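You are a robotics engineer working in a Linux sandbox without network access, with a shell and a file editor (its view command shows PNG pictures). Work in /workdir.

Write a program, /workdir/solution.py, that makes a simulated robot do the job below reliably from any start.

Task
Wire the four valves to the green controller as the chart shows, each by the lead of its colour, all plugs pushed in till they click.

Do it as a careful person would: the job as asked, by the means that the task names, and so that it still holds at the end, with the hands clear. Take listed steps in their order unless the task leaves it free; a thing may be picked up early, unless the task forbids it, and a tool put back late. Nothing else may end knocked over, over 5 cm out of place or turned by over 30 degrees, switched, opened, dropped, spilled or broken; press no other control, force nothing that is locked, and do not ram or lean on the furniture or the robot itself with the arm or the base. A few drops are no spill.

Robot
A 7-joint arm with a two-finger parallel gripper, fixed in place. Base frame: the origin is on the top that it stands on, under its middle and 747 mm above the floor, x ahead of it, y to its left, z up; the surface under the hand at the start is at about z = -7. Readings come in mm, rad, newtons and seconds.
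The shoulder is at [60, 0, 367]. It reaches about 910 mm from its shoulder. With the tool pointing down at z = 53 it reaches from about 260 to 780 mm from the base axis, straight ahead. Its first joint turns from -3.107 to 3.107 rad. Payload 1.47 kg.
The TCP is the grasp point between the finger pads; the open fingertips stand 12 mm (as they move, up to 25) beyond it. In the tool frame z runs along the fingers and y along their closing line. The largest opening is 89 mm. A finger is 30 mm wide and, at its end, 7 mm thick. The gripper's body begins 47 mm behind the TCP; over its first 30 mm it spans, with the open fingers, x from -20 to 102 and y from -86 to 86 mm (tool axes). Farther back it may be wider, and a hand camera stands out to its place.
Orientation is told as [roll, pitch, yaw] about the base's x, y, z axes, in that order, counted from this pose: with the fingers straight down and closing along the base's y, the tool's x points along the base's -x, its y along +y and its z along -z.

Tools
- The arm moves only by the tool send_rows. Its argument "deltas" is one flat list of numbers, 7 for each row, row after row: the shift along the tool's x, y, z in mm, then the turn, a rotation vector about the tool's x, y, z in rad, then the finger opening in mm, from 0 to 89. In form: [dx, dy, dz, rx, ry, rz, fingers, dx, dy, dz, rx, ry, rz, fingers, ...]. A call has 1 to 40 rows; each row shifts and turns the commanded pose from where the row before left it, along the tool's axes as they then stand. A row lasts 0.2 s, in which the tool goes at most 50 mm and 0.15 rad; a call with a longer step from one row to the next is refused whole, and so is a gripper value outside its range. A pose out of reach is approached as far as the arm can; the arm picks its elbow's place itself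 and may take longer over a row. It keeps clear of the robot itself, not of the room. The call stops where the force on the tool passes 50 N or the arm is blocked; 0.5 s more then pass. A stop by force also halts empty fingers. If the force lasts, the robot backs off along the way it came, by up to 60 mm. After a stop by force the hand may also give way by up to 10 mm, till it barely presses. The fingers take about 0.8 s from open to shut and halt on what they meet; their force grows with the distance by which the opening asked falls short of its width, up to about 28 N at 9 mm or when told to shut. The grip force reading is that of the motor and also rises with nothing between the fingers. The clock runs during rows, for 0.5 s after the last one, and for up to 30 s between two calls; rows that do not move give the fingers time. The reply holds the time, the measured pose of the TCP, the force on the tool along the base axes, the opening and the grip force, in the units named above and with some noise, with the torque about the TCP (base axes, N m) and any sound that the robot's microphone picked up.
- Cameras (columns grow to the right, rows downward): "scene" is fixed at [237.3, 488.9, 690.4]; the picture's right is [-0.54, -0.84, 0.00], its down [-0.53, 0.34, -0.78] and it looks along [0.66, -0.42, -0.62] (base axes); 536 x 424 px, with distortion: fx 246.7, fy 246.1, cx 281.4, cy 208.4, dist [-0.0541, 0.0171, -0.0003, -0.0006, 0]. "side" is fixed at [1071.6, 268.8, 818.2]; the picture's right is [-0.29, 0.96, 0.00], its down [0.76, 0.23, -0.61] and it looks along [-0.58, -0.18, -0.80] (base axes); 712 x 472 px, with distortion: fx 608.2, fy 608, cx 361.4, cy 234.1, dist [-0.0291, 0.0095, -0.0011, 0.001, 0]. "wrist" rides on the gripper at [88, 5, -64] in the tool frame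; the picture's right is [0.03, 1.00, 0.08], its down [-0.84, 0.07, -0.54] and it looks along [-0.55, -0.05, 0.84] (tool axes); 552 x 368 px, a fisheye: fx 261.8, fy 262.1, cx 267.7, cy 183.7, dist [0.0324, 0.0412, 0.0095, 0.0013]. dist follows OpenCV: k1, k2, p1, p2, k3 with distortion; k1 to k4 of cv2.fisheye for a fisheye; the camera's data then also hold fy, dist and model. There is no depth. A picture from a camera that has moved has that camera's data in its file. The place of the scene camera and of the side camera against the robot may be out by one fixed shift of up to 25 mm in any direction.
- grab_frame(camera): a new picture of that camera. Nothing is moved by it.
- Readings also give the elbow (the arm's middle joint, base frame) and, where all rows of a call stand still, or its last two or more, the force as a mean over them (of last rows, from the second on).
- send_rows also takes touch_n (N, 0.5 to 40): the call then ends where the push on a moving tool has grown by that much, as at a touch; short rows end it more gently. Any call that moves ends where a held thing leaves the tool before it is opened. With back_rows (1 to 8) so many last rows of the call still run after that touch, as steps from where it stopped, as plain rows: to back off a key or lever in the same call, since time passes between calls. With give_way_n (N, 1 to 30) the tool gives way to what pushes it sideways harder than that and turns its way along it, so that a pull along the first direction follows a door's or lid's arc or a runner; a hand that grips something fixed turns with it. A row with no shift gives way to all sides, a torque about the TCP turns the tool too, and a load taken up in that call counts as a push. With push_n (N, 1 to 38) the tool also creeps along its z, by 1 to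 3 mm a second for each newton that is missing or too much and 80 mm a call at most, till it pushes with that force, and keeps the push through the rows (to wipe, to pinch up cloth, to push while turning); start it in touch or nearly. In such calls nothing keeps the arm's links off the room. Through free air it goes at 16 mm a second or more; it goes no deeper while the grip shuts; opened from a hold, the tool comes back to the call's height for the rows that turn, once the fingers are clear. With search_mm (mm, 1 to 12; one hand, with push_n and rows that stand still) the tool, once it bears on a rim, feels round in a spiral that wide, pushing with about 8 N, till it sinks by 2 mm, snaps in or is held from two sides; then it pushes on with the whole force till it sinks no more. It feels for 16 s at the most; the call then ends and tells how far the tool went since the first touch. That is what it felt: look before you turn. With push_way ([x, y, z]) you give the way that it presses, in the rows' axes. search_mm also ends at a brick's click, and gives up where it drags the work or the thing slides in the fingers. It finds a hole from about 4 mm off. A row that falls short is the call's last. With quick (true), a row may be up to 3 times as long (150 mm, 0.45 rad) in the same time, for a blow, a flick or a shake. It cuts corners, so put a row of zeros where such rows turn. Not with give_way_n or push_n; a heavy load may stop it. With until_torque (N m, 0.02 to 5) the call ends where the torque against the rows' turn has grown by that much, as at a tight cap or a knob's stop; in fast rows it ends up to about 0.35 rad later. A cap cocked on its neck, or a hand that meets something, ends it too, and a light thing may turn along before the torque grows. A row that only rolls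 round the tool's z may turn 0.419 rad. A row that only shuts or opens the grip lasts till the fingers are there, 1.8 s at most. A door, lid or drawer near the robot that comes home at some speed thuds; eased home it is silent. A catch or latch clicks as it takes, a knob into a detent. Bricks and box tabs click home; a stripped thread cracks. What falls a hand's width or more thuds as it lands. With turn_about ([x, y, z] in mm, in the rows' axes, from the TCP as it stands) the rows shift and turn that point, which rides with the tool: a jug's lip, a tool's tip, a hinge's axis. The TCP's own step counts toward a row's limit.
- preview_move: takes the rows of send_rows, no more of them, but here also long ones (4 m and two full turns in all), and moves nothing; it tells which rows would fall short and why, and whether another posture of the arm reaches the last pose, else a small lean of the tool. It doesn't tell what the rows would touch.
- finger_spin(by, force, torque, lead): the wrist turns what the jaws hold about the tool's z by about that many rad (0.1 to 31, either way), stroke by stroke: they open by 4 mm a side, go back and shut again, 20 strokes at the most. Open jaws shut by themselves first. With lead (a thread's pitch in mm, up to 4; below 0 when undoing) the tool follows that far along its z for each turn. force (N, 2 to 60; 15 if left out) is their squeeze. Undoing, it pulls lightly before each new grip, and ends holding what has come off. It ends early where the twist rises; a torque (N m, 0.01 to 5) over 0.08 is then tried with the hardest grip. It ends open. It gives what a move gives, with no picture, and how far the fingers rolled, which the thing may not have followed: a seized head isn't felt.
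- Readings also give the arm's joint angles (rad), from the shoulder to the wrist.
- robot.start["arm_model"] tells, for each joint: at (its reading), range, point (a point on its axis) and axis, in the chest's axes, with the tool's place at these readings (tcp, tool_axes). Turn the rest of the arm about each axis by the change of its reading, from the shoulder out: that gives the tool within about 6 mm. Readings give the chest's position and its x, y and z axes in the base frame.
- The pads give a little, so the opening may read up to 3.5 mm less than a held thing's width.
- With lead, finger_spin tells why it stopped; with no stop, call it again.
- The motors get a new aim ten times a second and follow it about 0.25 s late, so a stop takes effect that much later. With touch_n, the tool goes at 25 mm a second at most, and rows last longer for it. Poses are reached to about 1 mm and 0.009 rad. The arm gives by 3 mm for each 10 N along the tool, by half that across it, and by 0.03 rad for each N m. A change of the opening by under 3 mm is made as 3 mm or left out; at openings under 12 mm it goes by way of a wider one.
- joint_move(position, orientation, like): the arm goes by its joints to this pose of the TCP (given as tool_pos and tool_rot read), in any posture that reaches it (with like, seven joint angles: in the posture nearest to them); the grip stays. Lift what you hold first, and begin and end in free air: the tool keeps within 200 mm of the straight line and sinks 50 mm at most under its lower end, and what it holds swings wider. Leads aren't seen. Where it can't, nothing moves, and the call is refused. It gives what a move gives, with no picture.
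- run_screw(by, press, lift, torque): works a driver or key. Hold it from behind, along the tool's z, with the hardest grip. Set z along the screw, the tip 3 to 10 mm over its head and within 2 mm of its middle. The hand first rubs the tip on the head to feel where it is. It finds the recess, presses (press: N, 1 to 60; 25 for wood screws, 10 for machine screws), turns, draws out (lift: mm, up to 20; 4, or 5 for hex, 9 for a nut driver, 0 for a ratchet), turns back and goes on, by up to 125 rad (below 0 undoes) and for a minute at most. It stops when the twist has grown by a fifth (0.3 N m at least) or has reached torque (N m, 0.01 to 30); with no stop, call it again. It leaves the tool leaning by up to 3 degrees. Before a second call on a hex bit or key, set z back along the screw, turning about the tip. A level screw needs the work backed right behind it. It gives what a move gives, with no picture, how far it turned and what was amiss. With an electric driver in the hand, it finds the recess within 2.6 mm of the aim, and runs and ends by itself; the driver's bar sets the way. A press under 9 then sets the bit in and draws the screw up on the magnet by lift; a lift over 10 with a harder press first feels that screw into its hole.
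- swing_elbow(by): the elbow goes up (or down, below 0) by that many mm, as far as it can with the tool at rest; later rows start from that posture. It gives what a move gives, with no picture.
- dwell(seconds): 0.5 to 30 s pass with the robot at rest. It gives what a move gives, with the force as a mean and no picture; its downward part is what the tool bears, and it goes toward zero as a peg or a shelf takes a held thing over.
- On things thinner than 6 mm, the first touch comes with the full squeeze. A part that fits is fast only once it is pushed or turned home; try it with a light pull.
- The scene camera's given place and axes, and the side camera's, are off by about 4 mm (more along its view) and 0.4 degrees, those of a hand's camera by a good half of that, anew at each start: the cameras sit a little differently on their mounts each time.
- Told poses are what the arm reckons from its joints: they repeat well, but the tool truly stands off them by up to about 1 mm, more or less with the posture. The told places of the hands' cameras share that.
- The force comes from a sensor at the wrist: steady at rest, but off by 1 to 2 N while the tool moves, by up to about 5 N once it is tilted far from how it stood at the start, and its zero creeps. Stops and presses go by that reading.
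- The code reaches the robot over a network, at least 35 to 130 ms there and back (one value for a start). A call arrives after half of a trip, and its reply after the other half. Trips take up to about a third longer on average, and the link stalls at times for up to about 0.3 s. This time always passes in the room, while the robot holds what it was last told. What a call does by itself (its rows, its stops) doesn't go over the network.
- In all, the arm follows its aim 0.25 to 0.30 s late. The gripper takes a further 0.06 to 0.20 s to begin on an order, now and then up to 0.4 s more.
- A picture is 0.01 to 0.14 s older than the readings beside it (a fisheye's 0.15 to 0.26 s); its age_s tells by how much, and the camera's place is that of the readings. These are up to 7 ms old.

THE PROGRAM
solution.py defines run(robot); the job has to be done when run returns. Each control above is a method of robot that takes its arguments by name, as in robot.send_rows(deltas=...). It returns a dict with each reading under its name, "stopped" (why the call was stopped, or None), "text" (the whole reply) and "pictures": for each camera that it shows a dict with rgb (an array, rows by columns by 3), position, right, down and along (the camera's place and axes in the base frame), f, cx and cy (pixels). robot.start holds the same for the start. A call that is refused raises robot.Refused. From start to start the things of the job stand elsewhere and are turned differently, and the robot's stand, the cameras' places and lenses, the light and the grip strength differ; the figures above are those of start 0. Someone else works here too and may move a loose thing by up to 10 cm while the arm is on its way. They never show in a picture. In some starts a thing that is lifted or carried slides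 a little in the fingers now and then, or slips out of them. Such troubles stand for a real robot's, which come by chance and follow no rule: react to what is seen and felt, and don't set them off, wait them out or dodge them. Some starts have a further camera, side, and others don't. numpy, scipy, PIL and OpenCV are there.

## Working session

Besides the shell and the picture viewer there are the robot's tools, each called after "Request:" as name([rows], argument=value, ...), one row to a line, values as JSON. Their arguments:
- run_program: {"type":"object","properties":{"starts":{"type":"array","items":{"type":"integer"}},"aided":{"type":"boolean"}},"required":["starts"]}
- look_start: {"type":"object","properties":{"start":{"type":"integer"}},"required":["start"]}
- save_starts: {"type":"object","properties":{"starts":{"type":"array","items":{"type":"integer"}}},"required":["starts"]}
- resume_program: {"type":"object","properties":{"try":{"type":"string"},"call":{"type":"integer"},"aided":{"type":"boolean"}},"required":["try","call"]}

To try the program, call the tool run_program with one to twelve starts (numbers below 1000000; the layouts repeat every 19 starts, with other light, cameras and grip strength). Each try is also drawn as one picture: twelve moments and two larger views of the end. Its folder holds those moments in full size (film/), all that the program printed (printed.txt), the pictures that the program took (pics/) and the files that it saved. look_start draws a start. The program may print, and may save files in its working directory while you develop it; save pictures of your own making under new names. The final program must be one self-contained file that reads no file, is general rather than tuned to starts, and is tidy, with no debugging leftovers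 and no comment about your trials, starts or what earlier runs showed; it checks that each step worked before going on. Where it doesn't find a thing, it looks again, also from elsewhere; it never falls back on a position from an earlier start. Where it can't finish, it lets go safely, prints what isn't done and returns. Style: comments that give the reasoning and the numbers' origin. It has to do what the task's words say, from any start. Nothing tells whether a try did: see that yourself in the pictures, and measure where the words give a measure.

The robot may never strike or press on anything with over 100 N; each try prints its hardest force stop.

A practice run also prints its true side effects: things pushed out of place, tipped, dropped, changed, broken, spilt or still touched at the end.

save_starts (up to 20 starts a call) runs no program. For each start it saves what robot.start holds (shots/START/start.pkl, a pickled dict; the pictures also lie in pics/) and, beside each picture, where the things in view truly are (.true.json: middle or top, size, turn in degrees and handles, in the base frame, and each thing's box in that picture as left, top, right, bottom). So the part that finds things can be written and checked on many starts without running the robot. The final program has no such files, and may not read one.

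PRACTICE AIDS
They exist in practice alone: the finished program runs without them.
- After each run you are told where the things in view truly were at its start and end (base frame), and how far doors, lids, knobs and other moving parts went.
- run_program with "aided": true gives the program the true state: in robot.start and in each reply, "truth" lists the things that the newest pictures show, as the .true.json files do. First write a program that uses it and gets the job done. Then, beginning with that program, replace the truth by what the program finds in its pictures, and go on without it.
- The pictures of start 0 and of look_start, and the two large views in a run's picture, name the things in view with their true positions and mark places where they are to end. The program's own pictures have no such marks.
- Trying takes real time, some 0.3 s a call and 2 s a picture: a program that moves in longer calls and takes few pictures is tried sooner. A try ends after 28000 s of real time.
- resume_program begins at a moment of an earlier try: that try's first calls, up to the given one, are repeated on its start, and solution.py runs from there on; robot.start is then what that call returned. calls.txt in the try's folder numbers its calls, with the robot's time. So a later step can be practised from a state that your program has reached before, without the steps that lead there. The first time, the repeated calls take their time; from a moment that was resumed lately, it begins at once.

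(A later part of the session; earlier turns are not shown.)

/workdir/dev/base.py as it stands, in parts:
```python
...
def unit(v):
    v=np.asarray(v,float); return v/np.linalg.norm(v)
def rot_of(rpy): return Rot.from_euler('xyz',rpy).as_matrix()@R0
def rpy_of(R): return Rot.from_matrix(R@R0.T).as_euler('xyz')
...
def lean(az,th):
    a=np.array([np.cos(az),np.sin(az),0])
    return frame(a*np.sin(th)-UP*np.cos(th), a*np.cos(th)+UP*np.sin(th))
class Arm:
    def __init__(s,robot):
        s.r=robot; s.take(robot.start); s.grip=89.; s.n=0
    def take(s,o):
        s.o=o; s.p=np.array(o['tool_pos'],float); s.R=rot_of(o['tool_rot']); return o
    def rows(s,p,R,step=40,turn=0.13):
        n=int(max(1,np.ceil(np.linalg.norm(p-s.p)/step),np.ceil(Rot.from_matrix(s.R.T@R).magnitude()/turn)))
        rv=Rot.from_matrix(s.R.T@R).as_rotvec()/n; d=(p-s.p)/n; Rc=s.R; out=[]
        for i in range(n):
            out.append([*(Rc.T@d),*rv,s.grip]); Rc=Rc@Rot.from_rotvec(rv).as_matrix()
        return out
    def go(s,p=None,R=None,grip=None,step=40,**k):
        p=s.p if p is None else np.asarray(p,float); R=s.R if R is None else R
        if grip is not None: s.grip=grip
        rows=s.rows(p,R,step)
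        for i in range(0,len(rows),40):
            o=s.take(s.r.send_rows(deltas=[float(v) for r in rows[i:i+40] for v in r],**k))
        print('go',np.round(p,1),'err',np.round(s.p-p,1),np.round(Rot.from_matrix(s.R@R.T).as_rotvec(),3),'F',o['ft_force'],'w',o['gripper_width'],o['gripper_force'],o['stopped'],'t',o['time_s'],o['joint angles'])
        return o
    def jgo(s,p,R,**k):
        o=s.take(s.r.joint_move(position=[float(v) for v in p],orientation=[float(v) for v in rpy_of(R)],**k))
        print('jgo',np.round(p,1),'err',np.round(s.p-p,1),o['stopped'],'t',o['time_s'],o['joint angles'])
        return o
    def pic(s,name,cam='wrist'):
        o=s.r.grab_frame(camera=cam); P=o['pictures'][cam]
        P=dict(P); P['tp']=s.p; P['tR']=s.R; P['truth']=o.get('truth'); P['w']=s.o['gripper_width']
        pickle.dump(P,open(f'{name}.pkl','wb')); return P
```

```bash
cd /workdir; cat > dev/mont.py <<'E'
import sys,pickle,cv2,numpy as np
# usage: mont.py out cols scale files...
out,cols,sc=sys.argv[1],int(sys.argv[2]),float(sys.argv[3])
ims=[]
for f in sys.argv[4:]:
    im=pickle.load(open(f,'rb'))['rgb'][:,:,::-1] if f.endswith('pkl') else cv2.imread(f)
    im=cv2.resize(im,(int(552*sc),int(368*sc)),interpolation=cv2.INTER_CUBIC if sc>=1 else cv2.INTER_AREA).copy()
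    cv2.putText(im,f.split('/')[-1][:-4],(5,20),0,0.6,(0,255,255),2); ims.append(im)
while len(ims)%cols: ims.append(np.zeros_like(ims[0]))
cv2.imwrite(out,np.vstack([np.hstack(ims[i:i+cols]) for i in range(0,len(ims),cols)]))
E
cd runs/002_start0; python ../../dev/mont.py /tmp/m.png 3 1.15 a.pkl b.pkl c.pkl d.pkl e.pkl f.pkl h.pkl fs.pkl hs.pkl
```

```text
(no output)
```

View /tmp/m.png

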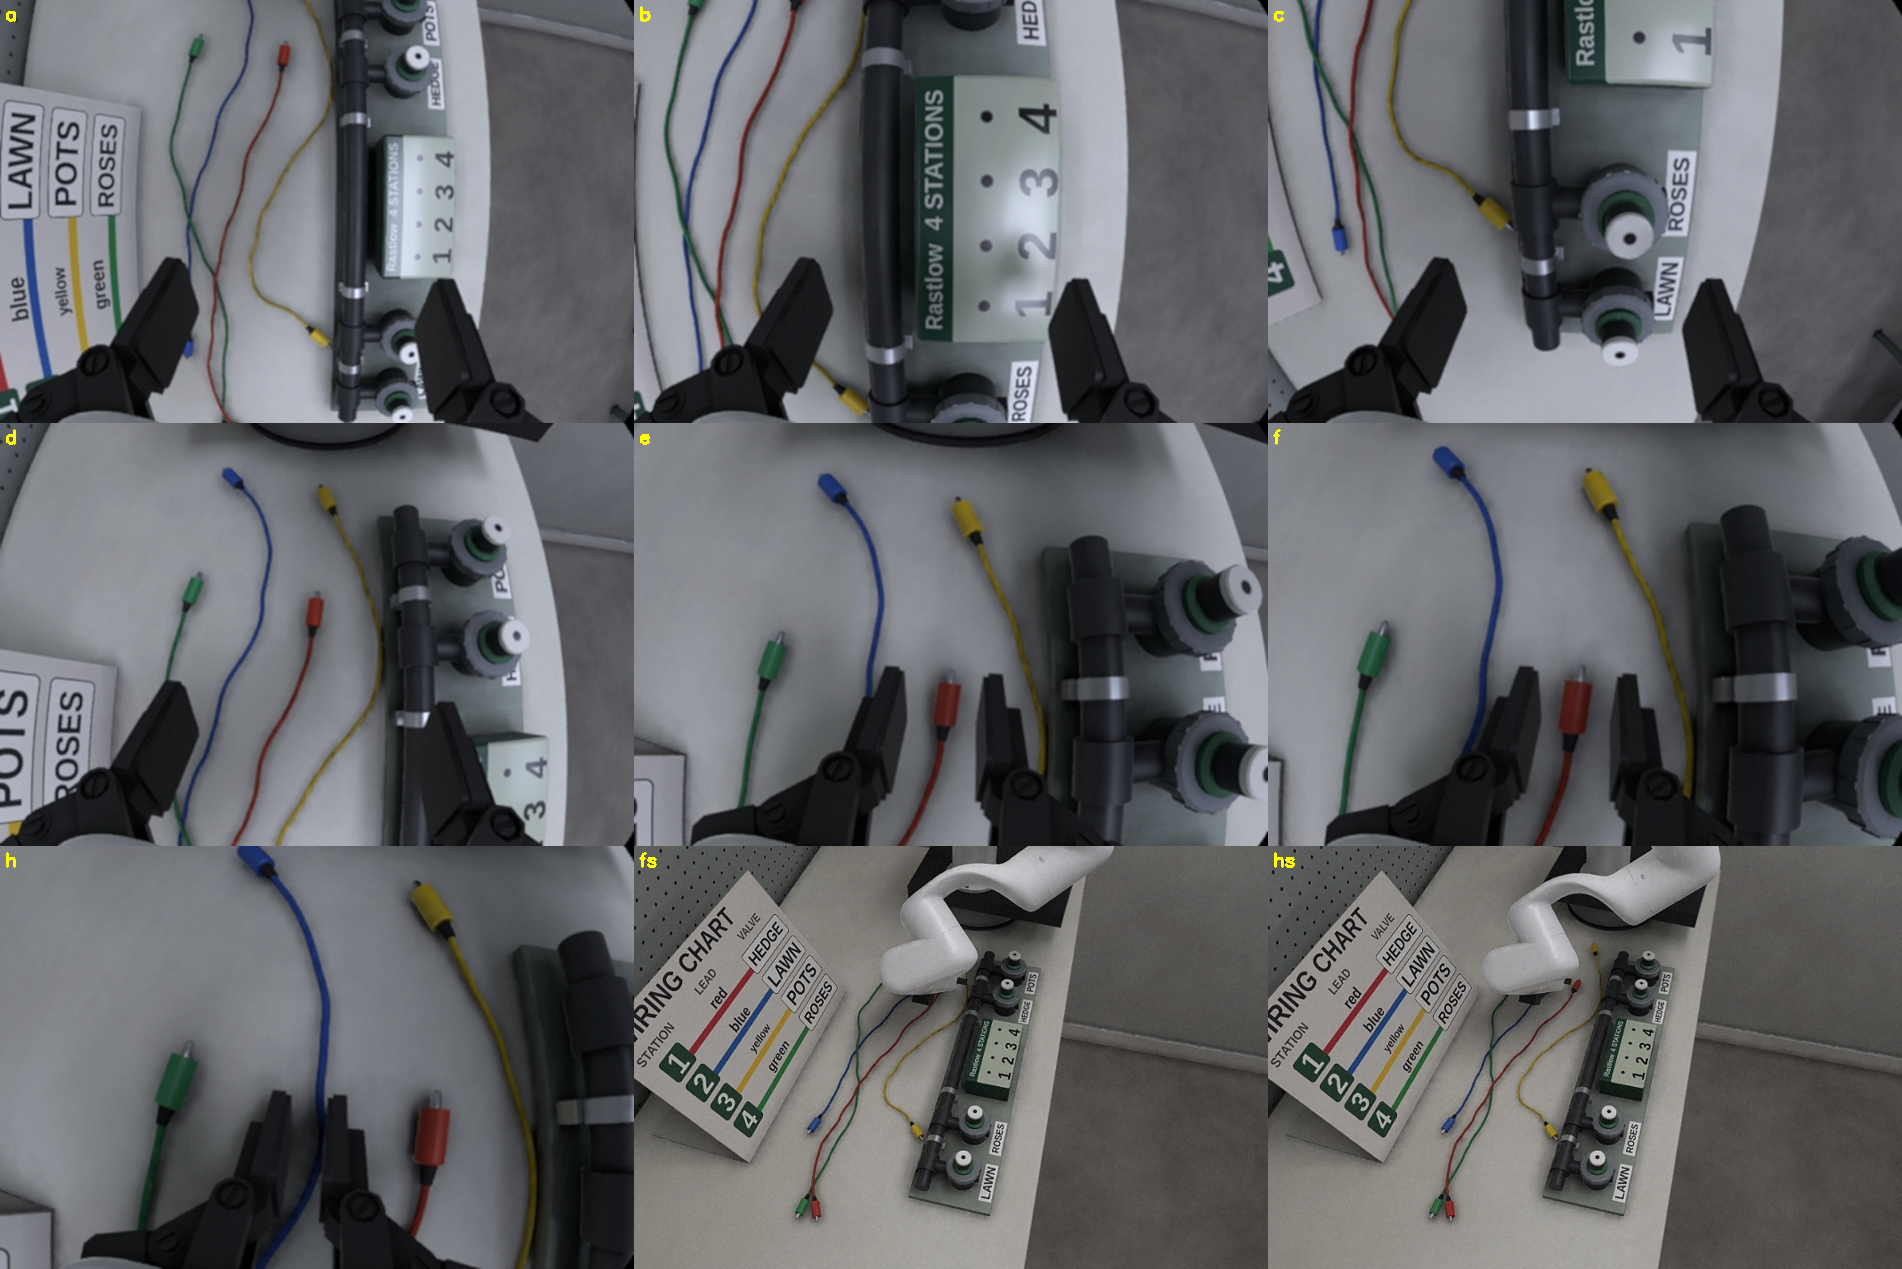

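```bash
cd /workdir; cat >> dev/base.py <<'E'
class Cam:
    def __init__(s,P):
        s.rgb=P['rgb']; s.o=np.array(P['position'],float); s.M=np.c_[P['right'],P['down'],P['along']]
        s.K=np.array([[P['f'],0,P['cx']],[0,P['fy'],P['cy']],[0,0,1.]]); s.d=np.array(P['dist'],float); s.fish=P['model']=='fisheye'
    def px(s,X):
        X=np.asarray(X,float); c=(X-s.o)@s.M
        if s.fish:
            r=np.hypot(c[...,0],c[...,1])+1e-12; t=np.arctan2(r,c[...,2]); t2=t*t
            k=t*(1+t2*(s.d[0]+t2*(s.d[1]+t2*(s.d[2]+t2*s.d[3]))))/r
            return np.stack([s.K[0,0]*k*c[...,0]+s.K[0,2],s.K[1,1]*k*c[...,1]+s.K[1,2]],-1)
        return cv2.projectPoints(c.reshape(-1,3),np.zeros(3),np.zeros(3),s.K,s.d)[0].reshape(X.shape[:-1]+(2,))
    def ray(s,uv):
        uv=np.asarray(uv,float); u=uv.reshape(-1,1,2)
        n=(cv2.fisheye.undistortPoints(u,s.K,s.d) if s.fish else cv2.undistortPoints(u,s.K,s.d)).reshape(-1,2)
        d=np.c_[n,np.ones(len(n))]@s.M.T; d/=np.linalg.norm(d,axis=1)[:,None]; return d.reshape(uv.shape[:-1]+(3,))
    def onz(s,uv,z):
        d=s.ray(uv); return s.o+d*((z-s.o[2])/d[...,2])[...,None]
def tri(obs):
    A=np.zeros((3,3)); b=np.zeros(3)
    for c,uv in obs:
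        d=c.ray(uv); Q=np.eye(3)-np.outer(d,d); A+=Q; b+=Q@c.o
    return np.linalg.solve(A,b)
E
cat > dev/t1.py <<'E'
from base import *
L=lambda n:Cam(pickle.load(open(f'../runs/002_start0/{n}.pkl','rb')))
a,b,c,d,e,f,h=[L(n) for n in 'abcdefh']
def P(x,y): return [(x%634+.5)/1.15-.5,(y%423+.5)/1.15-.5]
np.set_printoptions(precision=1,suppress=True)
print('s4',tri([(a,P(420,158)),(b,P(987,117)),(d,P(507,772))]))
print('s1',tri([(a,P(419,257)),(b,P(984,306)),(c,P(1639,38))]))
print('hedge',tri([(a,P(418,56)),(d,P(516,635))]))
print('pots',tri([(e,P(1245,588)),(d,P(498,527))]))
print('roses',tri([(a,P(410,353)),(c,P(1630,239))]))
print('lawn',tri([(a,P(403,414)),(c,P(1620,355))]))
for n,p in dict(tip=(437,1092),front=(435,1110),back=(429,1165),boot=(428,1185),l=(417,1137),r=(448,1140)).items(): print(n,h.onz(P(*p),0))
for p in [(1043,548),]: print(e.onz(P(*p),3))
E
cd dev; python t1.py; python - <<'E'
import pickle,cv2
im=pickle.load(open('/workdir/runs/002_start0/h.pkl','rb'))['rgb'][190:368,110:420,::-1]
s=pickle.load(open('/workdir/shots/3/start.pkl','rb'))['pictures']['scene']['rgb'][0:200,330:510,::-1]
s2=pickle.load(open('/workdir/shots/17/start.pkl','rb'))['pictures']['side']['rgb'][0:270,290:530,::-1]
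import numpy as np
cv2.imwrite('/tmp/m.png',np.hstack([cv2.resize(i,None,fx=534/len(i),fy=534/len(i),interpolation=cv2.INTER_CUBIC) for i in (im,s,s2)]))
E
```

```text
s4 [435.  158.6  53.2]
s1 [534.1 163.7  58.4]
hedge [337.  147.6  77.1]
pots [254.8 141.5  79. ]
roses [633.5 164.9  74.7]
lawn [706.5 167.7  85.6]
tip [292.4   8.3   0. ]
front [300.7   7.5   0. ]
back [325.8   6.    0. ]
boot [335.    6.3   0. ]
l [313.2  -0.6   0. ]
r [314.3  14.6   0. ]
[207.8  61.4   3. ]
```

View /tmp/m.png

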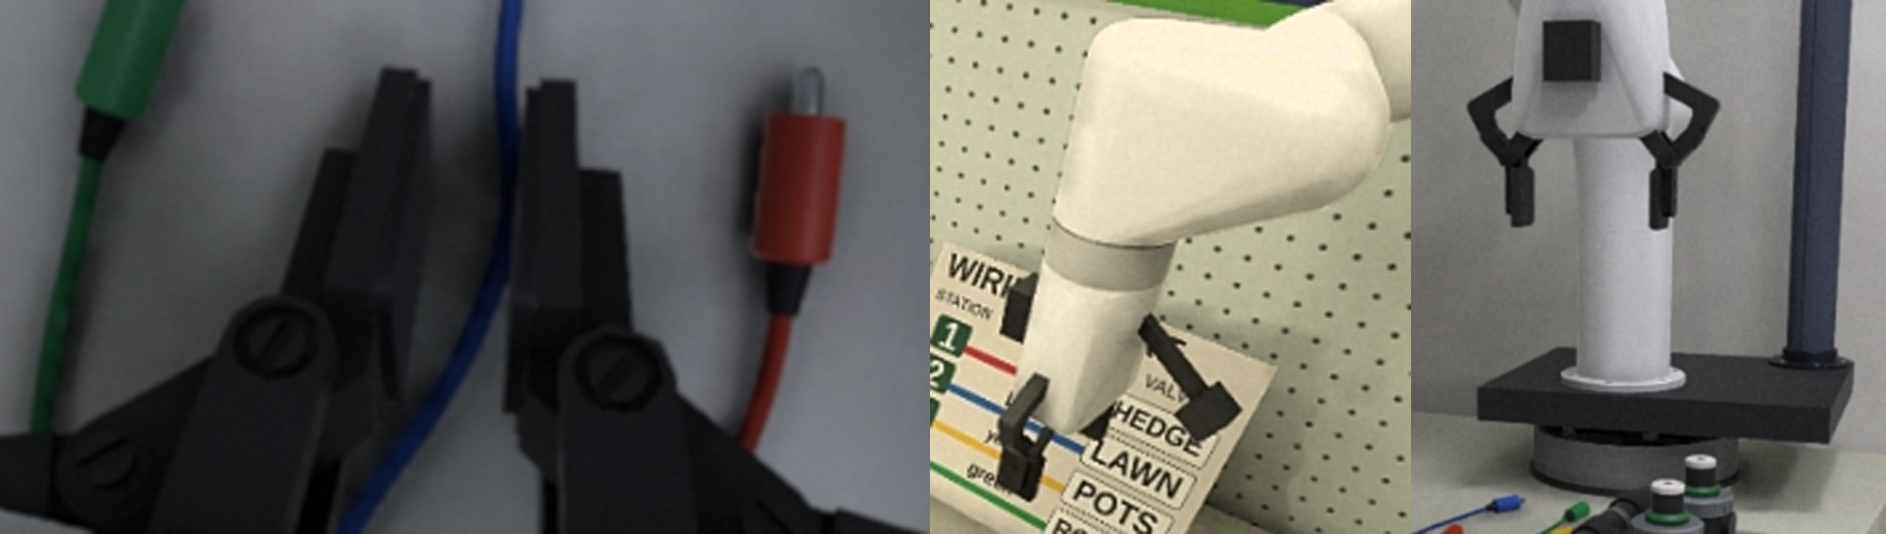

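```bash
cd /workdir; cat >> dev/base.py <<'E'
class Kin:
    def __init__(s,start):
        m=start['arm_model']; C=np.array(start['chest axes']).T; c=np.array(start['chest position'])
        s.q0=np.array(m['at']); s.lim=np.array(m['range']); s.pt=np.array(m['point'])@C.T+c
        s.ax=np.array([unit(C@a) for a in m['axis']]); s.tcp=C@m['tcp']+c; s.T=C@np.array(m['tool_axes']).T
    def fk(s,q):
        R=np.eye(3); t=np.zeros(3); P=[];Ax=[]
        for i in range(7):
            P.append(R@s.pt[i]+t); Ax.append(R@s.ax[i])
            Ri=cv2.Rodrigues(s.ax[i]*(q[i]-s.q0[i]))[0]
            t=t+R@(s.pt[i]-Ri@s.pt[i]); R=R@Ri
        return R@s.tcp+t,R@s.T,np.array(P),np.array(Ax)
    def ik(s,p,R,q,it=60):
        q=np.array(q,float)
        for _ in range(it):
            tp,tR,P,Ax=s.fk(q)
            e=np.r_[(p-tp)/300,cv2.Rodrigues(R@tR.T)[0].ravel()]
            if np.linalg.norm(e)<1e-3: return q,True
            J=np.vstack([np.cross(Ax,tp-P).T/300,Ax.T])
            dq=J.T@np.linalg.solve(J@J.T+1e-3*np.eye(6),e); dq*=min(1,0.3/np.abs(dq).max())
            q=np.clip(q+dq,s.lim[:,0],s.lim[:,1])
        return q,False
E
cat > dev/t2.py <<'E'
from base import *
np.set_printoptions(precision=2,suppress=True,linewidth=200)
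K=Kin(pickle.load(open('../shots/0/start.pkl','rb')))
for i in (0,1,2,3,7,10,14):
    s=pickle.load(open(f'../shots/{i}/start.pkl','rb')); print(i,s['joint angles'],s['chest position'],s['arm_model']['point'][0],K.fk(s['joint angles'])[0]-s['tool_pos'])
def path(q,p,R):
    p0,Ra=K.fk(q)[:2]; rv=Rot.from_matrix(R@Ra.T).as_rotvec(); ok=True
    for t in np.linspace(0,1,25):
        q,o=K.ik(p0+(np.array(p)-p0)*t,Rot.from_rotvec(rv*t).as_matrix()@Ra,q); ok&=o
    return q,ok
d=np.radians
q,ok=K.ik(np.array([480,160,150.]),lean(d(90),d(-45)),[0.5,0,0,1,0,1,-1]); print('ins',q,ok,K.fk(q)[2][3])
for x in (250,340,630,720):
    qq,ok=path(q,[x,150,115],lean(d(90),d(-45))); print('ins',x,qq,ok,K.fk(qq)[2][[3,5]].ravel())
for p,az in [((300,0,25),180),((160,-100,25),180),((160,-100,25),230),((200,50,25),130),((200,50,25),220),((700,-100,25),0),((870,-100,25),0),((870,-100,25),-50),((620,-100,25),-50),((650,70,25),50)]:
    qq,ok=path(q,(480,0,200),lean(d(90),0))
    qq,ok2=path(qq,np.array(p)+[0,0,100],lean(d(az),d(45)))
    qq,ok3=path(qq,np.array(p),lean(d(az),d(45))); print(p,az,qq,ok,ok2,ok3,K.fk(qq)[2][[3,5]].ravel())
E
cd dev; python t2.py
```

```text
0 [-1.768, -0.939, 1.171, 2.187, 0.841, 1.485, 2.225] [-0.1, -0.1, 367.2] [60.0, 0.0, 0.0] [0.16 0.19 0.3 ]
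1 [0.614, 0.075, 0.12, 1.997, -0.01, 1.07, -2.403] [-0.1, -0.0, 366.9] [60.0, 0.0, 0.0] [ 0.37 -0.12 -0.  ]
2 [-0.934, -0.449, 0.098, 2.609, 0.054, 0.979, 2.272] [-0.2, 0.0, 367.0] [60.0, 0.0, 0.0] [ 0.5  -0.16  0.97]
3 [1.028, -0.536, -0.918, 2.381, -0.464, 1.152, -2.758] [0.0, -0.1, 366.9] [60.0, 0.0, 0.0] [-0.46 -0.36  0.13]
7 [0.848, -0.394, 0.124, 2.429, 0.054, 1.105, -2.204] [-0.2, 0.1, 366.9] [60.0, 0.0, 0.0] [-0.11  0.56  0.46]
10 [-0.848, -0.298, 0.115, 2.386, 0.04, 1.054, 2.384] [-0.1, 0.2, 366.9] [60.0, 0.0, 0.0] [-0.31 -0.17 -0.17]
14 [-0.864, -0.161, 0.124, 2.316, 0.024, 0.984, 2.386] [0.0, -0.2, 367.0] [60.0, 0.0, 0.0] [ 0.16 -0.59  0.48]
ins [ 0.45  0.58  0.23  1.88 -0.73  1.35 -0.48] True [237.78  98.72 584.53]
ins 250 [ 0.57  0.3   0.42  2.5  -0.55  1.16 -0.12] True [160.44  89.74 632.64 241.03 271.07 342.9 ]
ins 340 [ 0.5   0.41  0.32  2.3  -0.67  1.2  -0.24] True [195.05  92.92 615.64 322.1  272.29 341.76]
ins 630 [ 0.42  1.01  0.14  1.24 -0.78  1.44 -0.73] True [308.46 118.88 479.9  579.4  284.29 329.7 ]
ins 720 [ 0.66  1.43 -0.68  0.61 -0.02  1.51 -1.16] False [314.36 154.45 367.55 631.68 294.14 311.67]
(300, 0, 25) 180 [-0.27  0.65  0.24  2.3  -0.18  1.   -2.99] True False True [273.63 -45.6  569.4  421.36 -11.09 252.69]
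(160, -100, 25) 180 [-0.86  0.54  0.34  2.68 -0.72  0.85 -2.91] True False True [ 199.29 -135.79  592.57  282.21 -117.42  251.82]
(160, -100, 25) 230 [ 2.   -0.81 -2.3   2.81 -1.49  1.31 -2.74] True False True [ 192.62 -198.57  545.    263.01  -23.22  248.98]
(200, 50, 25) 130 [-0.55  0.51  0.3   2.78  0.52  0.6  -3.05] True True False [226.26 -84.95 599.06 272.82 -46.86 253.07]
(200, 50, 25) 220 [-0.23  0.65  0.58  2.59 -0.69  0.96 -2.76] True False True [273.5  -20.22 573.62 313.9  108.28 249.3 ]
(700, -100, 25) 0 [-0.87  1.4   0.99  1.82  0.58 -0.7  -1.53] True True True [ 283.16 -195.99  387.47  523.11  -24.09  197.21]
(870, -100, 25) 0 [-0.1   1.49  0.06  0.84  0.67  0.04 -0.78] True True True [355.04 -27.52 339.33 657.16 -46.62 161.32]
(870, -100, 25) -50 [ 0.15  1.71 -0.74  0.45  0.    0.63  1.26] True True False [347.2    6.41 289.42 682.46   1.13 185.02]
(620, -100, 25) -50 [ 0.77  1.19 -0.66  2.04  0.86 -0.23  0.56] True True True [288.46 177.69 436.37 447.72  42.87 153.91]
(650, 70, 25) 50 [-0.48  0.97  0.57  1.84  1.49  0.22 -2.54] True True True [309.3  -99.11 496.16 533.7   -2.23 244.  ]
```

```bash
cd /workdir; python - <<'E'
s=open('dev/base.py').read()
a=s.index('class Arm:'); b=s.index('class Cam:')
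new='''class Arm:
    def __init__(s,robot):
        s.r=robot; s.take(robot.start); s.grip=89.; s.cp,s.cR=s.p,s.R
    def take(s,o):
        s.o=o; s.p=np.array(o['tool_pos'],float); s.R=rot_of(o['tool_rot']); return o
    def rows(s,p,R,step=40,turn=0.13):
        n=int(max(1,np.ceil(np.linalg.norm(p-s.cp)/step),np.ceil(Rot.from_matrix(s.cR.T@R).magnitude()/turn)))
        rv=Rot.from_matrix(s.cR.T@R).as_rotvec()/n; d=(p-s.cp)/n; Rc=s.cR; out=[]
        for i in range(n):
            out.append([*(Rc.T@d),*rv,s.grip]); Rc=Rc@Rot.from_rotvec(rv).as_matrix()
        return out
    def go(s,p=None,R=None,grip=None,step=40,rest=2,**k):
        p=s.cp if p is None else np.asarray(p,float); R=s.cR if R is None else R
        if grip is not None: s.grip=grip
        rows=s.rows(p,R,step)+[[0]*6+[s.grip]]*(0 if k else rest)
        for i in range(0,len(rows),40):
            o=s.take(s.r.send_rows(deltas=[float(v) for r in rows[i:i+40] for v in r],**k))
        s.cp,s.cR=p,R
        if o['stopped'] or 'push_n' in k: s.cp=s.p
        extra=[l for l in o['text'].split('\\n') if l.split(':')[0] not in ('time_s','tool_pos','tool_rot','ft_force','wrist_torque','gripper_width','gripper_force','joint angles','elbow','chest position','chest axes','mean force') and 'joints allow' not in l]
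        print('go',np.round(p,1),'err',np.round(s.p-p,1),np.round(Rot.from_matrix(s.R@R.T).as_rotvec(),3),'F',o['ft_force'],'w',o['gripper_width'],o['gripper_force'],'t',o['time_s'],np.round(o['joint angles'],2),extra)
        return o
    def jgo(s,p,R,**k):
        o=s.take(s.r.joint_move(position=[float(v) for v in p],orientation=[float(v) for v in rpy_of(R)],**k))
        s.cp,s.cR=np.array(p,float),R
        print('jgo',np.round(p,1),'err',np.round(s.p-p,1),o['stopped'],'t',o['time_s'],o['joint angles'])
        return o
    def pic(s,name,cam='wrist'):
        o=s.r.grab_frame(camera=cam); P=o['pictures'][cam]
        P=dict(P); P['tp']=s.p; P['tR']=s.R; P['truth']=o.get('truth'); P['w']=s.o['gripper_width']
        pickle.dump(P,open(f'{name}.pkl','wb')); return P
np.set_printoptions(suppress=True,linewidth=200)
'''
open('dev/base.py','w').write(s[:a]+new+s[b:])
E
cat dev/base.py > solution.py; cat >> solution.py <<'E'
def run(robot):
    A=Arm(robot); d=np.radians
    A.go([450,100,350])
    A.jgo([480,120,350],lean(d(90),0),like=[0.3,0.3,0,1.9,0,1.2,-1.2])
    A.go(); A.pic('s0')
    A.go([480,50,300],lean(d(90),d(-25))); A.pic('s1')
    A.go([480,0,300],lean(d(90),d(25))); A.pic('s2')
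    A.go([300,-60,200],lean(d(90),d(15))); A.pic('s3')
    A.go([700,-60,200],lean(d(90),d(15))); A.pic('s4')
    for i,x in enumerate((670,480,300)):
        A.go([x,100,130],lean(d(90),d(15))); A.pic(f'b{i}')
    for i,x in enumerate((300,480,650)):
        A.go([x,150,150],lean(d(100),d(-20))); A.pic(f'c{i}')
    for i,x in enumerate((600,420,300)):
        A.go([x,150,150],lean(d(0),d(10))); A.pic(f'd{i}')
    A.go([450,50,200],lean(d(90),d(10)))
    R=lean(d(176),d(45)); a=np.array([np.cos(d(176)),np.sin(d(176)),0])
    c=np.array([307,6,0])-4.5*a
    tcp=c-R@[15,0,25]; tcp[2]=-7+28.3
    A.go(tcp+[0,0,100],R,grip=26)
    A.go(tcp+[0,0,25]); A.go(); A.go(); A.pic('p0')
    A.go(tcp+[0,0,5]);
    A.go(tcp-[0,0,5],step=1,touch_n=4); A.go(); A.pic('p1')
    A.go(A.cp+[0,0,2]); A.go(grip=0); A.pic('p2')
    A.go(A.cp+[0,0,120]); A.pic('p3')
    R=lean(d(90),d(-45))
    A.go([337,147,170],R); A.pic('p4'); A.pic('p4s','side'); A.pic('p4c','scene')
    A.go([337,147,140],R); A.pic('p5')
    print([t for t in A.o['truth'] if 'red' in t['name']])
E
```

```text
(no output)
```

Request:
run_program(starts=[0], aided=true)

```text
start 0: the program ran to its end; ended at 65 s after 51 calls; force stops 0; side effects: wi red lead b is still touched; wi red lead is still touched; picture: runs/003_start0/film.png
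truly, at the start (base frame, mm): red lead middle [576.0, -49.0, -3.0]; red plug middle [839.0, -35.0, 0.0], turned -64.0 degrees; red plug middle [308.0, 5.0, 0.0], turned 86.0 degrees; blue lead middle [423.0, -77.0, -5.0]; blue plug middle [701.0, -108.0, 0.0], turned -100.0 degrees; blue plug middle [161.0, -98.0, 0.0], turned 141.0 degrees; yellow lead middle [440.0, 25.0, -5.0]; yellow plug middle [659.0, 73.0, 0.0], turned -41.0 degrees; yellow plug middle [188.0, 8.0, 0.0], turned 117.0 degrees; green lead middle [566.0, -89.0, -4.0]; green plug middle [842.0, -60.0, 0.0], turned -26.0 degrees; green plug middle [293.0, -112.0, 0.0], turned -104.0 degrees; wiring chart middle [587.0, -279.0, 125.0], turned -179.0 degrees
truly, at the end (base frame, mm): red lead middle [504.0, 39.0, 64.0]; red plug middle [745.0, -28.0, 0.0], turned -103.0 degrees; red plug middle [336.0, 123.0, 108.0], turned 65.0 degrees; blue lead middle [423.0, -77.0, -5.0]; blue plug middle [701.0, -108.0, 0.0], turned -98.0 degrees; blue plug middle [161.0, -98.0, 0.0], turned -46.0 degrees; yellow lead middle [440.0, 25.0, -4.0]; yellow plug middle [659.0, 73.0, 0.0], turned -41.0 degrees; yellow plug middle [187.0, 8.0, 0.0], turned 115.0 degrees; green lead middle [566.0, -88.0, -4.0]; green plug middle [842.0, -60.0, 0.0], turned -90.0 degrees; green plug middle [293.0, -112.0, 0.0], turned -104.0 degrees
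6] [ 0.001 -0.001  0.005] F [0.2, 0.2, 0.4] w 88.8 0.0 t 41.9 [ 0.62 -0.05 -0.56  2.5   0.23  0.69 -1.7 ] []
go [339.7   3.7 121.3] err [-0.2  0.4 -0.1] [-0.004 -0.003 -0.004] F [-0.3, -0.3, 0.3] w 25.7 0.1 t 45.5 [-0.18  0.42  0.16  2.22 -0.02  1.28 -3.05] []
go [339.7   3.7  46.3] err [0.2 0.2 0.2] [-0.004 -0.003 -0.005] F [-0.6, -0.1, 0.2] w 25.7 0.1 t 46.9 [-0.22  0.64  0.2   2.18 -0.09  1.12 -3.01] []
go [339.7   3.7  46.3] err [0.2 0.2 0.4] [-0.004 -0.003 -0.005] F [-0.2, -0.1, 0.1] w 25.7 0.0 t 48.1 [-0.22  0.64  0.2   2.18 -0.09  1.12 -3.01] []
go [339.7   3.7  46.3] err [0.2 0.3 0.4] [-0.004 -0.003 -0.005] F [-0.5, -0.2, 0.0] w 25.7 0.1 t 49.4 [-0.22  0.64  0.2   2.18 -0.09  1.12 -3.01] []
go [339.7   3.7  26.3] err [0.1 0.1 0.1] [-0.004 -0.003 -0.005] F [-0.5, -0.4, 0.1] w 25.7 0.0 t 50.6 [-0.28  0.71  0.25  2.16 -0.15  1.08 -2.96] []
go [339.7   3.7  16.3] err [ 0.5 -0.1  4.8] [-0.004 -0.003 -0.004] F [-0.6, -0.3, 0.9] w 25.7 0.0 t 53.0 [-0.33  0.74  0.3   2.15 -0.19  1.08 -2.93] ["stopped in row 9: the force on the tool changed by as much as was asked; the commanded pose now lies on the row's line, as far along as the tool got"]
go [340.2   3.6  21.1] err [0. 0. 0.] [-0.004 -0.003 -0.005] F [0.0, -0.3, 0.6] w 25.7 0.0 t 54.2 [-0.33  0.73  0.3   2.15 -0.19  1.08 -2.93] []
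go [340.2   3.6  23.1] err [-0.9  0.7  0.3] [-0.004 -0.003 -0.005] F [-0.4, -0.1, -0.1] w 25.7 0.1 t 55.5 [-0.33  0.73  0.3   2.16 -0.19  1.08 -2.93] []
go [340.2   3.6  23.1] err [-0.4  0.6  0.8] [-0.004 -0.003 -0.005] F [0.6, -0.7, 2.2] w 2.6 25.1 t 57.3 [-0.33  0.73  0.3   2.15 -0.19  1.09 -2.93] []
go [340.2   3.6 143.1] err [-0.7  0.8  0.5] [-0.    -0.001 -0.003] F [-0.5, -0.3, 0.0] w 2.3 28.0 t 59.0 [-0.4   0.39  0.39  2.22 -0.08  1.34 -3.  ] []
go [337. 147. 170.] err [-1.1  0.6  0.5] [-0.004 -0.007 -0.   ] F [0.1, -0.4, -0.2] w 2.3 28.5 t 63.2 [ 0.13  0.3   0.73  2.33 -0.68  1.36 -0.25] []
go [337. 147. 140.] err [-1.2  0.1  0.3] [ 0.002 -0.    -0.   ] F [0.0, 0.0, 0.2] w 2.3 28.0 t 64.7 [ 0.15  0.4   0.69  2.32 -0.74  1.32 -0.19] []
[{'name': 'red lead', 'centre': [504.0, 38.0, 64.0], 'corners': [[722.0, -23.0, 0.0], [722.0, -23.0, 0.0], [336.0, 123.0, 132.0], [336.0, 120.0, 151.0]], 'top_z': 164.0}, {'name': 'red plug', 'centre': [745.0, -28.0, 0.0], 'size': [14.0, 14.0, 33.0], 'yaw': -103.0, 'tilt': 90, 'foot_top_z': [-10.0, 10.0]}, {'name': 'red plug', 'centre': [336.0, 123.0, 108.0], 'size': [14.0, 14.0, 33.0], 'yaw': 65.0, 'tilt': 1, 'foot_top_z': [92.0, 125.0]}]
```

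```bash
cd /workdir/runs/003*; cat printed.txt | cut -c1-330; tail -3 calls.txt; python ../../dev/mont.py /tmp/m.png 4 0.87 s[0-4].pkl b[01].pkl c1.pkl d1.pkl p[0235].pkl p4*.pkl
```

```text
go [450. 100. 350.] err [0.2 0.2 0.3] [-0.002 -0.    -0.   ] F [-0.1, -0.6, 0.2] w 88.8 0.0 t 2.0 [-1.4  -1.12  1.11  2.13  0.94  1.68  2.6 ] []
jgo [480 120 350] err [ 0.  -0.1 -0.6] None t 7.2 [0.232, -0.122, 0.042, 2.112, 0.009, 1.154, -1.299]
go [480. 120. 350.] err [ 0.  -0.3 -0.4] [ 0.004 -0.    -0.001] F [0.2, -0.2, 0.2] w 88.8 0.1 t 8.4 [ 0.23 -0.12  0.04  2.11  0.01  1.15 -1.3 ] []
go [480.  50. 300.] err [ 0.4 -0.2  0. ] [ 0.    -0.002  0.004] F [0.1, 0.0, 0.5] w 88.8 0.1 t 10.3 [ 0.22 -0.03  0.1   2.18 -0.45  1.18 -1.04] []
go [480.   0. 300.] err [-0.2  0.   0.3] [-0.     0.004  0.001] F [0.0, 0.0, 0.2] w 88.8 0.1 t 12.7 [ 0.06 -0.08 -0.27  2.23  0.45  1.12 -2.  ] []
go [300. -60. 200.] err [ 0.   0.3 -0.5] [-0.002 -0.002 -0.001] F [0.0, -0.2, -0.1] w 88.8 0.1 t 15.0 [-0.11 -0.53 -0.35  2.9   0.09  0.84 -2.04] []
go [700. -60. 200.] err [ 0.1 -0.1 -0.1] [ 0.    -0.002 -0.001] F [-0.2, -0.2, 0.0] w 88.8 0.0 t 18.1 [-0.02  0.77 -0.24  1.31  0.46  1.16 -1.97] []
go [670. 100. 130.] err [-0.3  0.   0.1] [ 0.    -0.002 -0.001] F [0.2, -0.2, 0.4] w 88.8 0.1 t 20.2 [ 0.23  0.74 -0.18  1.59  0.51  0.86 -1.82] []
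go [480. 100. 130.] err [-0.2 -0.1  0.3] [ 0.    -0.004 -0.001] F [-0.2, -0.4, 0.4] w 88.8 0.0 t 22.3 [ 0.29  0.24 -0.12  2.4   0.59  0.53 -1.92] []
go [300. 100. 130.] err [ 0.1 -0.3 -0.3] [ 0.    -0.004 -0.001] F [-0.1, -0.3, 0.1] w 88.8 0.0 t 24.4 [ 0.41 -0.25 -0.08  3.01  0.68  0.36 -1.88] []
go [300. 150. 150.] err [0.4 0.2 0.2] [-0.002 -0.004  0.002] F [0.2, -0.2, 0.3] w 88.8 0.1 t 26.4 [ 0.09 -0.14  0.66  2.75 -0.33  0.72 -0.74] []
go [480. 150. 150.] err [ 0.4 -0.3  0.4] [-0.004 -0.001  0.   ] F [0.0, 0.0, 0.3] w 88.8 0.0 t 28.5 [-0.01  0.34  0.49  2.21 -0.67  0.87 -0.77] []
go [650. 150. 150.] err [-0.2  0.1  0.2] [-0.004 -0.001  0.   ] F [0.2, -0.2, 0.1] w 88.8 0.1 t 30.6 [ 0.07  0.77  0.39  1.51 -0.7   1.09 -0.99] []
go [600. 150. 150.] err [0.4 0.3 0.5] [-0.     0.004  0.002] F [0.3, 0.1, 0.3] w 88.8 0.0 t 34.5 [ 0.04  0.47  0.24  2.02 -0.31  0.51  0.51] []
go [420. 150. 150.] err [0.  0.4 0.6] [ 0.    -0.001  0.002] F [0.4, 0.1, 0.5] w 88.8 0.0 t 36.5 [ 0.09  0.03  0.3   2.67 -0.26  0.29  0.63] []
go [300. 150. 150.] err [-0.2  0.2  0. ] [ 0.    -0.001  0.002] F [0.3, 0.2, 0.1] w 88.8 0.0 t 38.2 [ 0.32 -0.33  0.35  3.03  0.02  0.29  0.64] []
go [450.  50. 200.] err [0.  0.3 0.6] [ 0.001 -0.001  0.005] F [0.2, 0.2, 0.4] w 88.8 0.0 t 41.9 [ 0.62 -0.05 -0.56  2.5   0.23  0.69 -1.7 ] []
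go [339.7   3.7 121.3] err [-0.2  0.4 -0.1] [-0.004 -0.003 -0.004] F [-0.3, -0.3, 0.3] w 25.7 0.1 t 45.5 [-0.18  0.42  0.16  2.22 -0.02  1.28 -3.05] []
go [339.7   3.7  46.3] err [0.2 0.2 0.2] [-0.004 -0.003 -0.005] F [-0.6, -0.1, 0.2] w 25.7 0.1 t 46.9 [-0.22  0.64  0.2   2.18 -0.09  1.12 -3.01] []
go [339.7   3.7  46.3] err [0.2 0.2 0.4] [-0.004 -0.003 -0.005] F [-0.2, -0.1, 0.1] w 25.7 0.0 t 48.1 [-0.22  0.64  0.2   2.18 -0.09  1.12 -3.01] []
go [339.7   3.7  46.3] err [0.2 0.3 0.4] [-0.004 -0.003 -0.005] F [-0.5, -0.2, 0.0] w 25.7 0.1 t 49.4 [-0.22  0.64  0.2   2.18 -0.09  1.12 -3.01] []
go [339.7   3.7  26.3] err [0.1 0.1 0.1] [-0.004 -0.003 -0.005] F [-0.5, -0.4, 0.1] w 25.7 0.0 t 50.6 [-0.28  0.71  0.25  2.16 -0.15  1.08 -2.96] []
go [339.7   3.7  16.3] err [ 0.5 -0.1  4.8] [-0.004 -0.003 -0.004] F [-0.6, -0.3, 0.9] w 25.7 0.0 t 53.0 [-0.33  0.74  0.3   2.15 -0.19  1.08 -2.93] ["stopped in row 9: the force on the tool changed by as much as was asked; the commanded pose now lies on the row's line, as far along as the tool got"]
go [340.2   3.6  21.1] err [0. 0. 0.] [-0.004 -0.003 -0.005] F [0.0, -0.3, 0.6] w 25.7 0.0 t 54.2 [-0.33  0.73  0.3   2.15 -0.19  1.08 -2.93] []
go [340.2   3.6  23.1] err [-0.9  0.7  0.3] [-0.004 -0.003 -0.005] F [-0.4, -0.1, -0.1] w 25.7 0.1 t 55.5 [-0.33  0.73  0.3   2.16 -0.19  1.08 -2.93] []
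go [340.2   3.6  23.1] err [-0.4  0.6  0.8] [-0.004 -0.003 -0.005] F [0.6, -0.7, 2.2] w 2.6 25.1 t 57.3 [-0.33  0.73  0.3   2.15 -0.19  1.09 -2.93] []
go [340.2   3.6 143.1] err [-0.7  0.8  0.5] [-0.    -0.001 -0.003] F [-0.5, -0.3, 0.0] w 2.3 28.0 t 59.0 [-0.4   0.39  0.39  2.22 -0.08  1.34 -3.  ] []
go [337. 147. 170.] err [-1.1  0.6  0.5] [-0.004 -0.007 -0.   ] F [0.1, -0.4, -0.2] w 2.3 28.5 t 63.2 [ 0.13  0.3   0.73  2.33 -0.68  1.36 -0.25] []
go [337. 147. 140.] err [-1.2  0.1  0.3] [ 0.002 -0.    -0.   ] F [0.0, 0.0, 0.2] w 2.3 28.0 t 64.7 [ 0.15  0.4   0.69  2.32 -0.74  1.32 -0.19] []
[{'name': 'red lead', 'centre': [504.0, 38.0, 64.0], 'corners': [[722.0, -23.0, 0.0], [722.0, -23.0, 0.0], [336.0, 123.0, 132.0], [336.0, 120.0, 151.0]], 'top_z': 164.0}, {'name': 'red plug', 'centre': [745.0, -28.0, 0.0], 'size': [14.0, 14.0, 33.0], 'yaw': -103.0, 'tilt': 90, 'foot_top_z': [-10.0, 10.0]}, {'name': 'red plug', '
49 63.5 s grab_frame
50 64.7 s send_rows
51 64.8 s grab_frame
```

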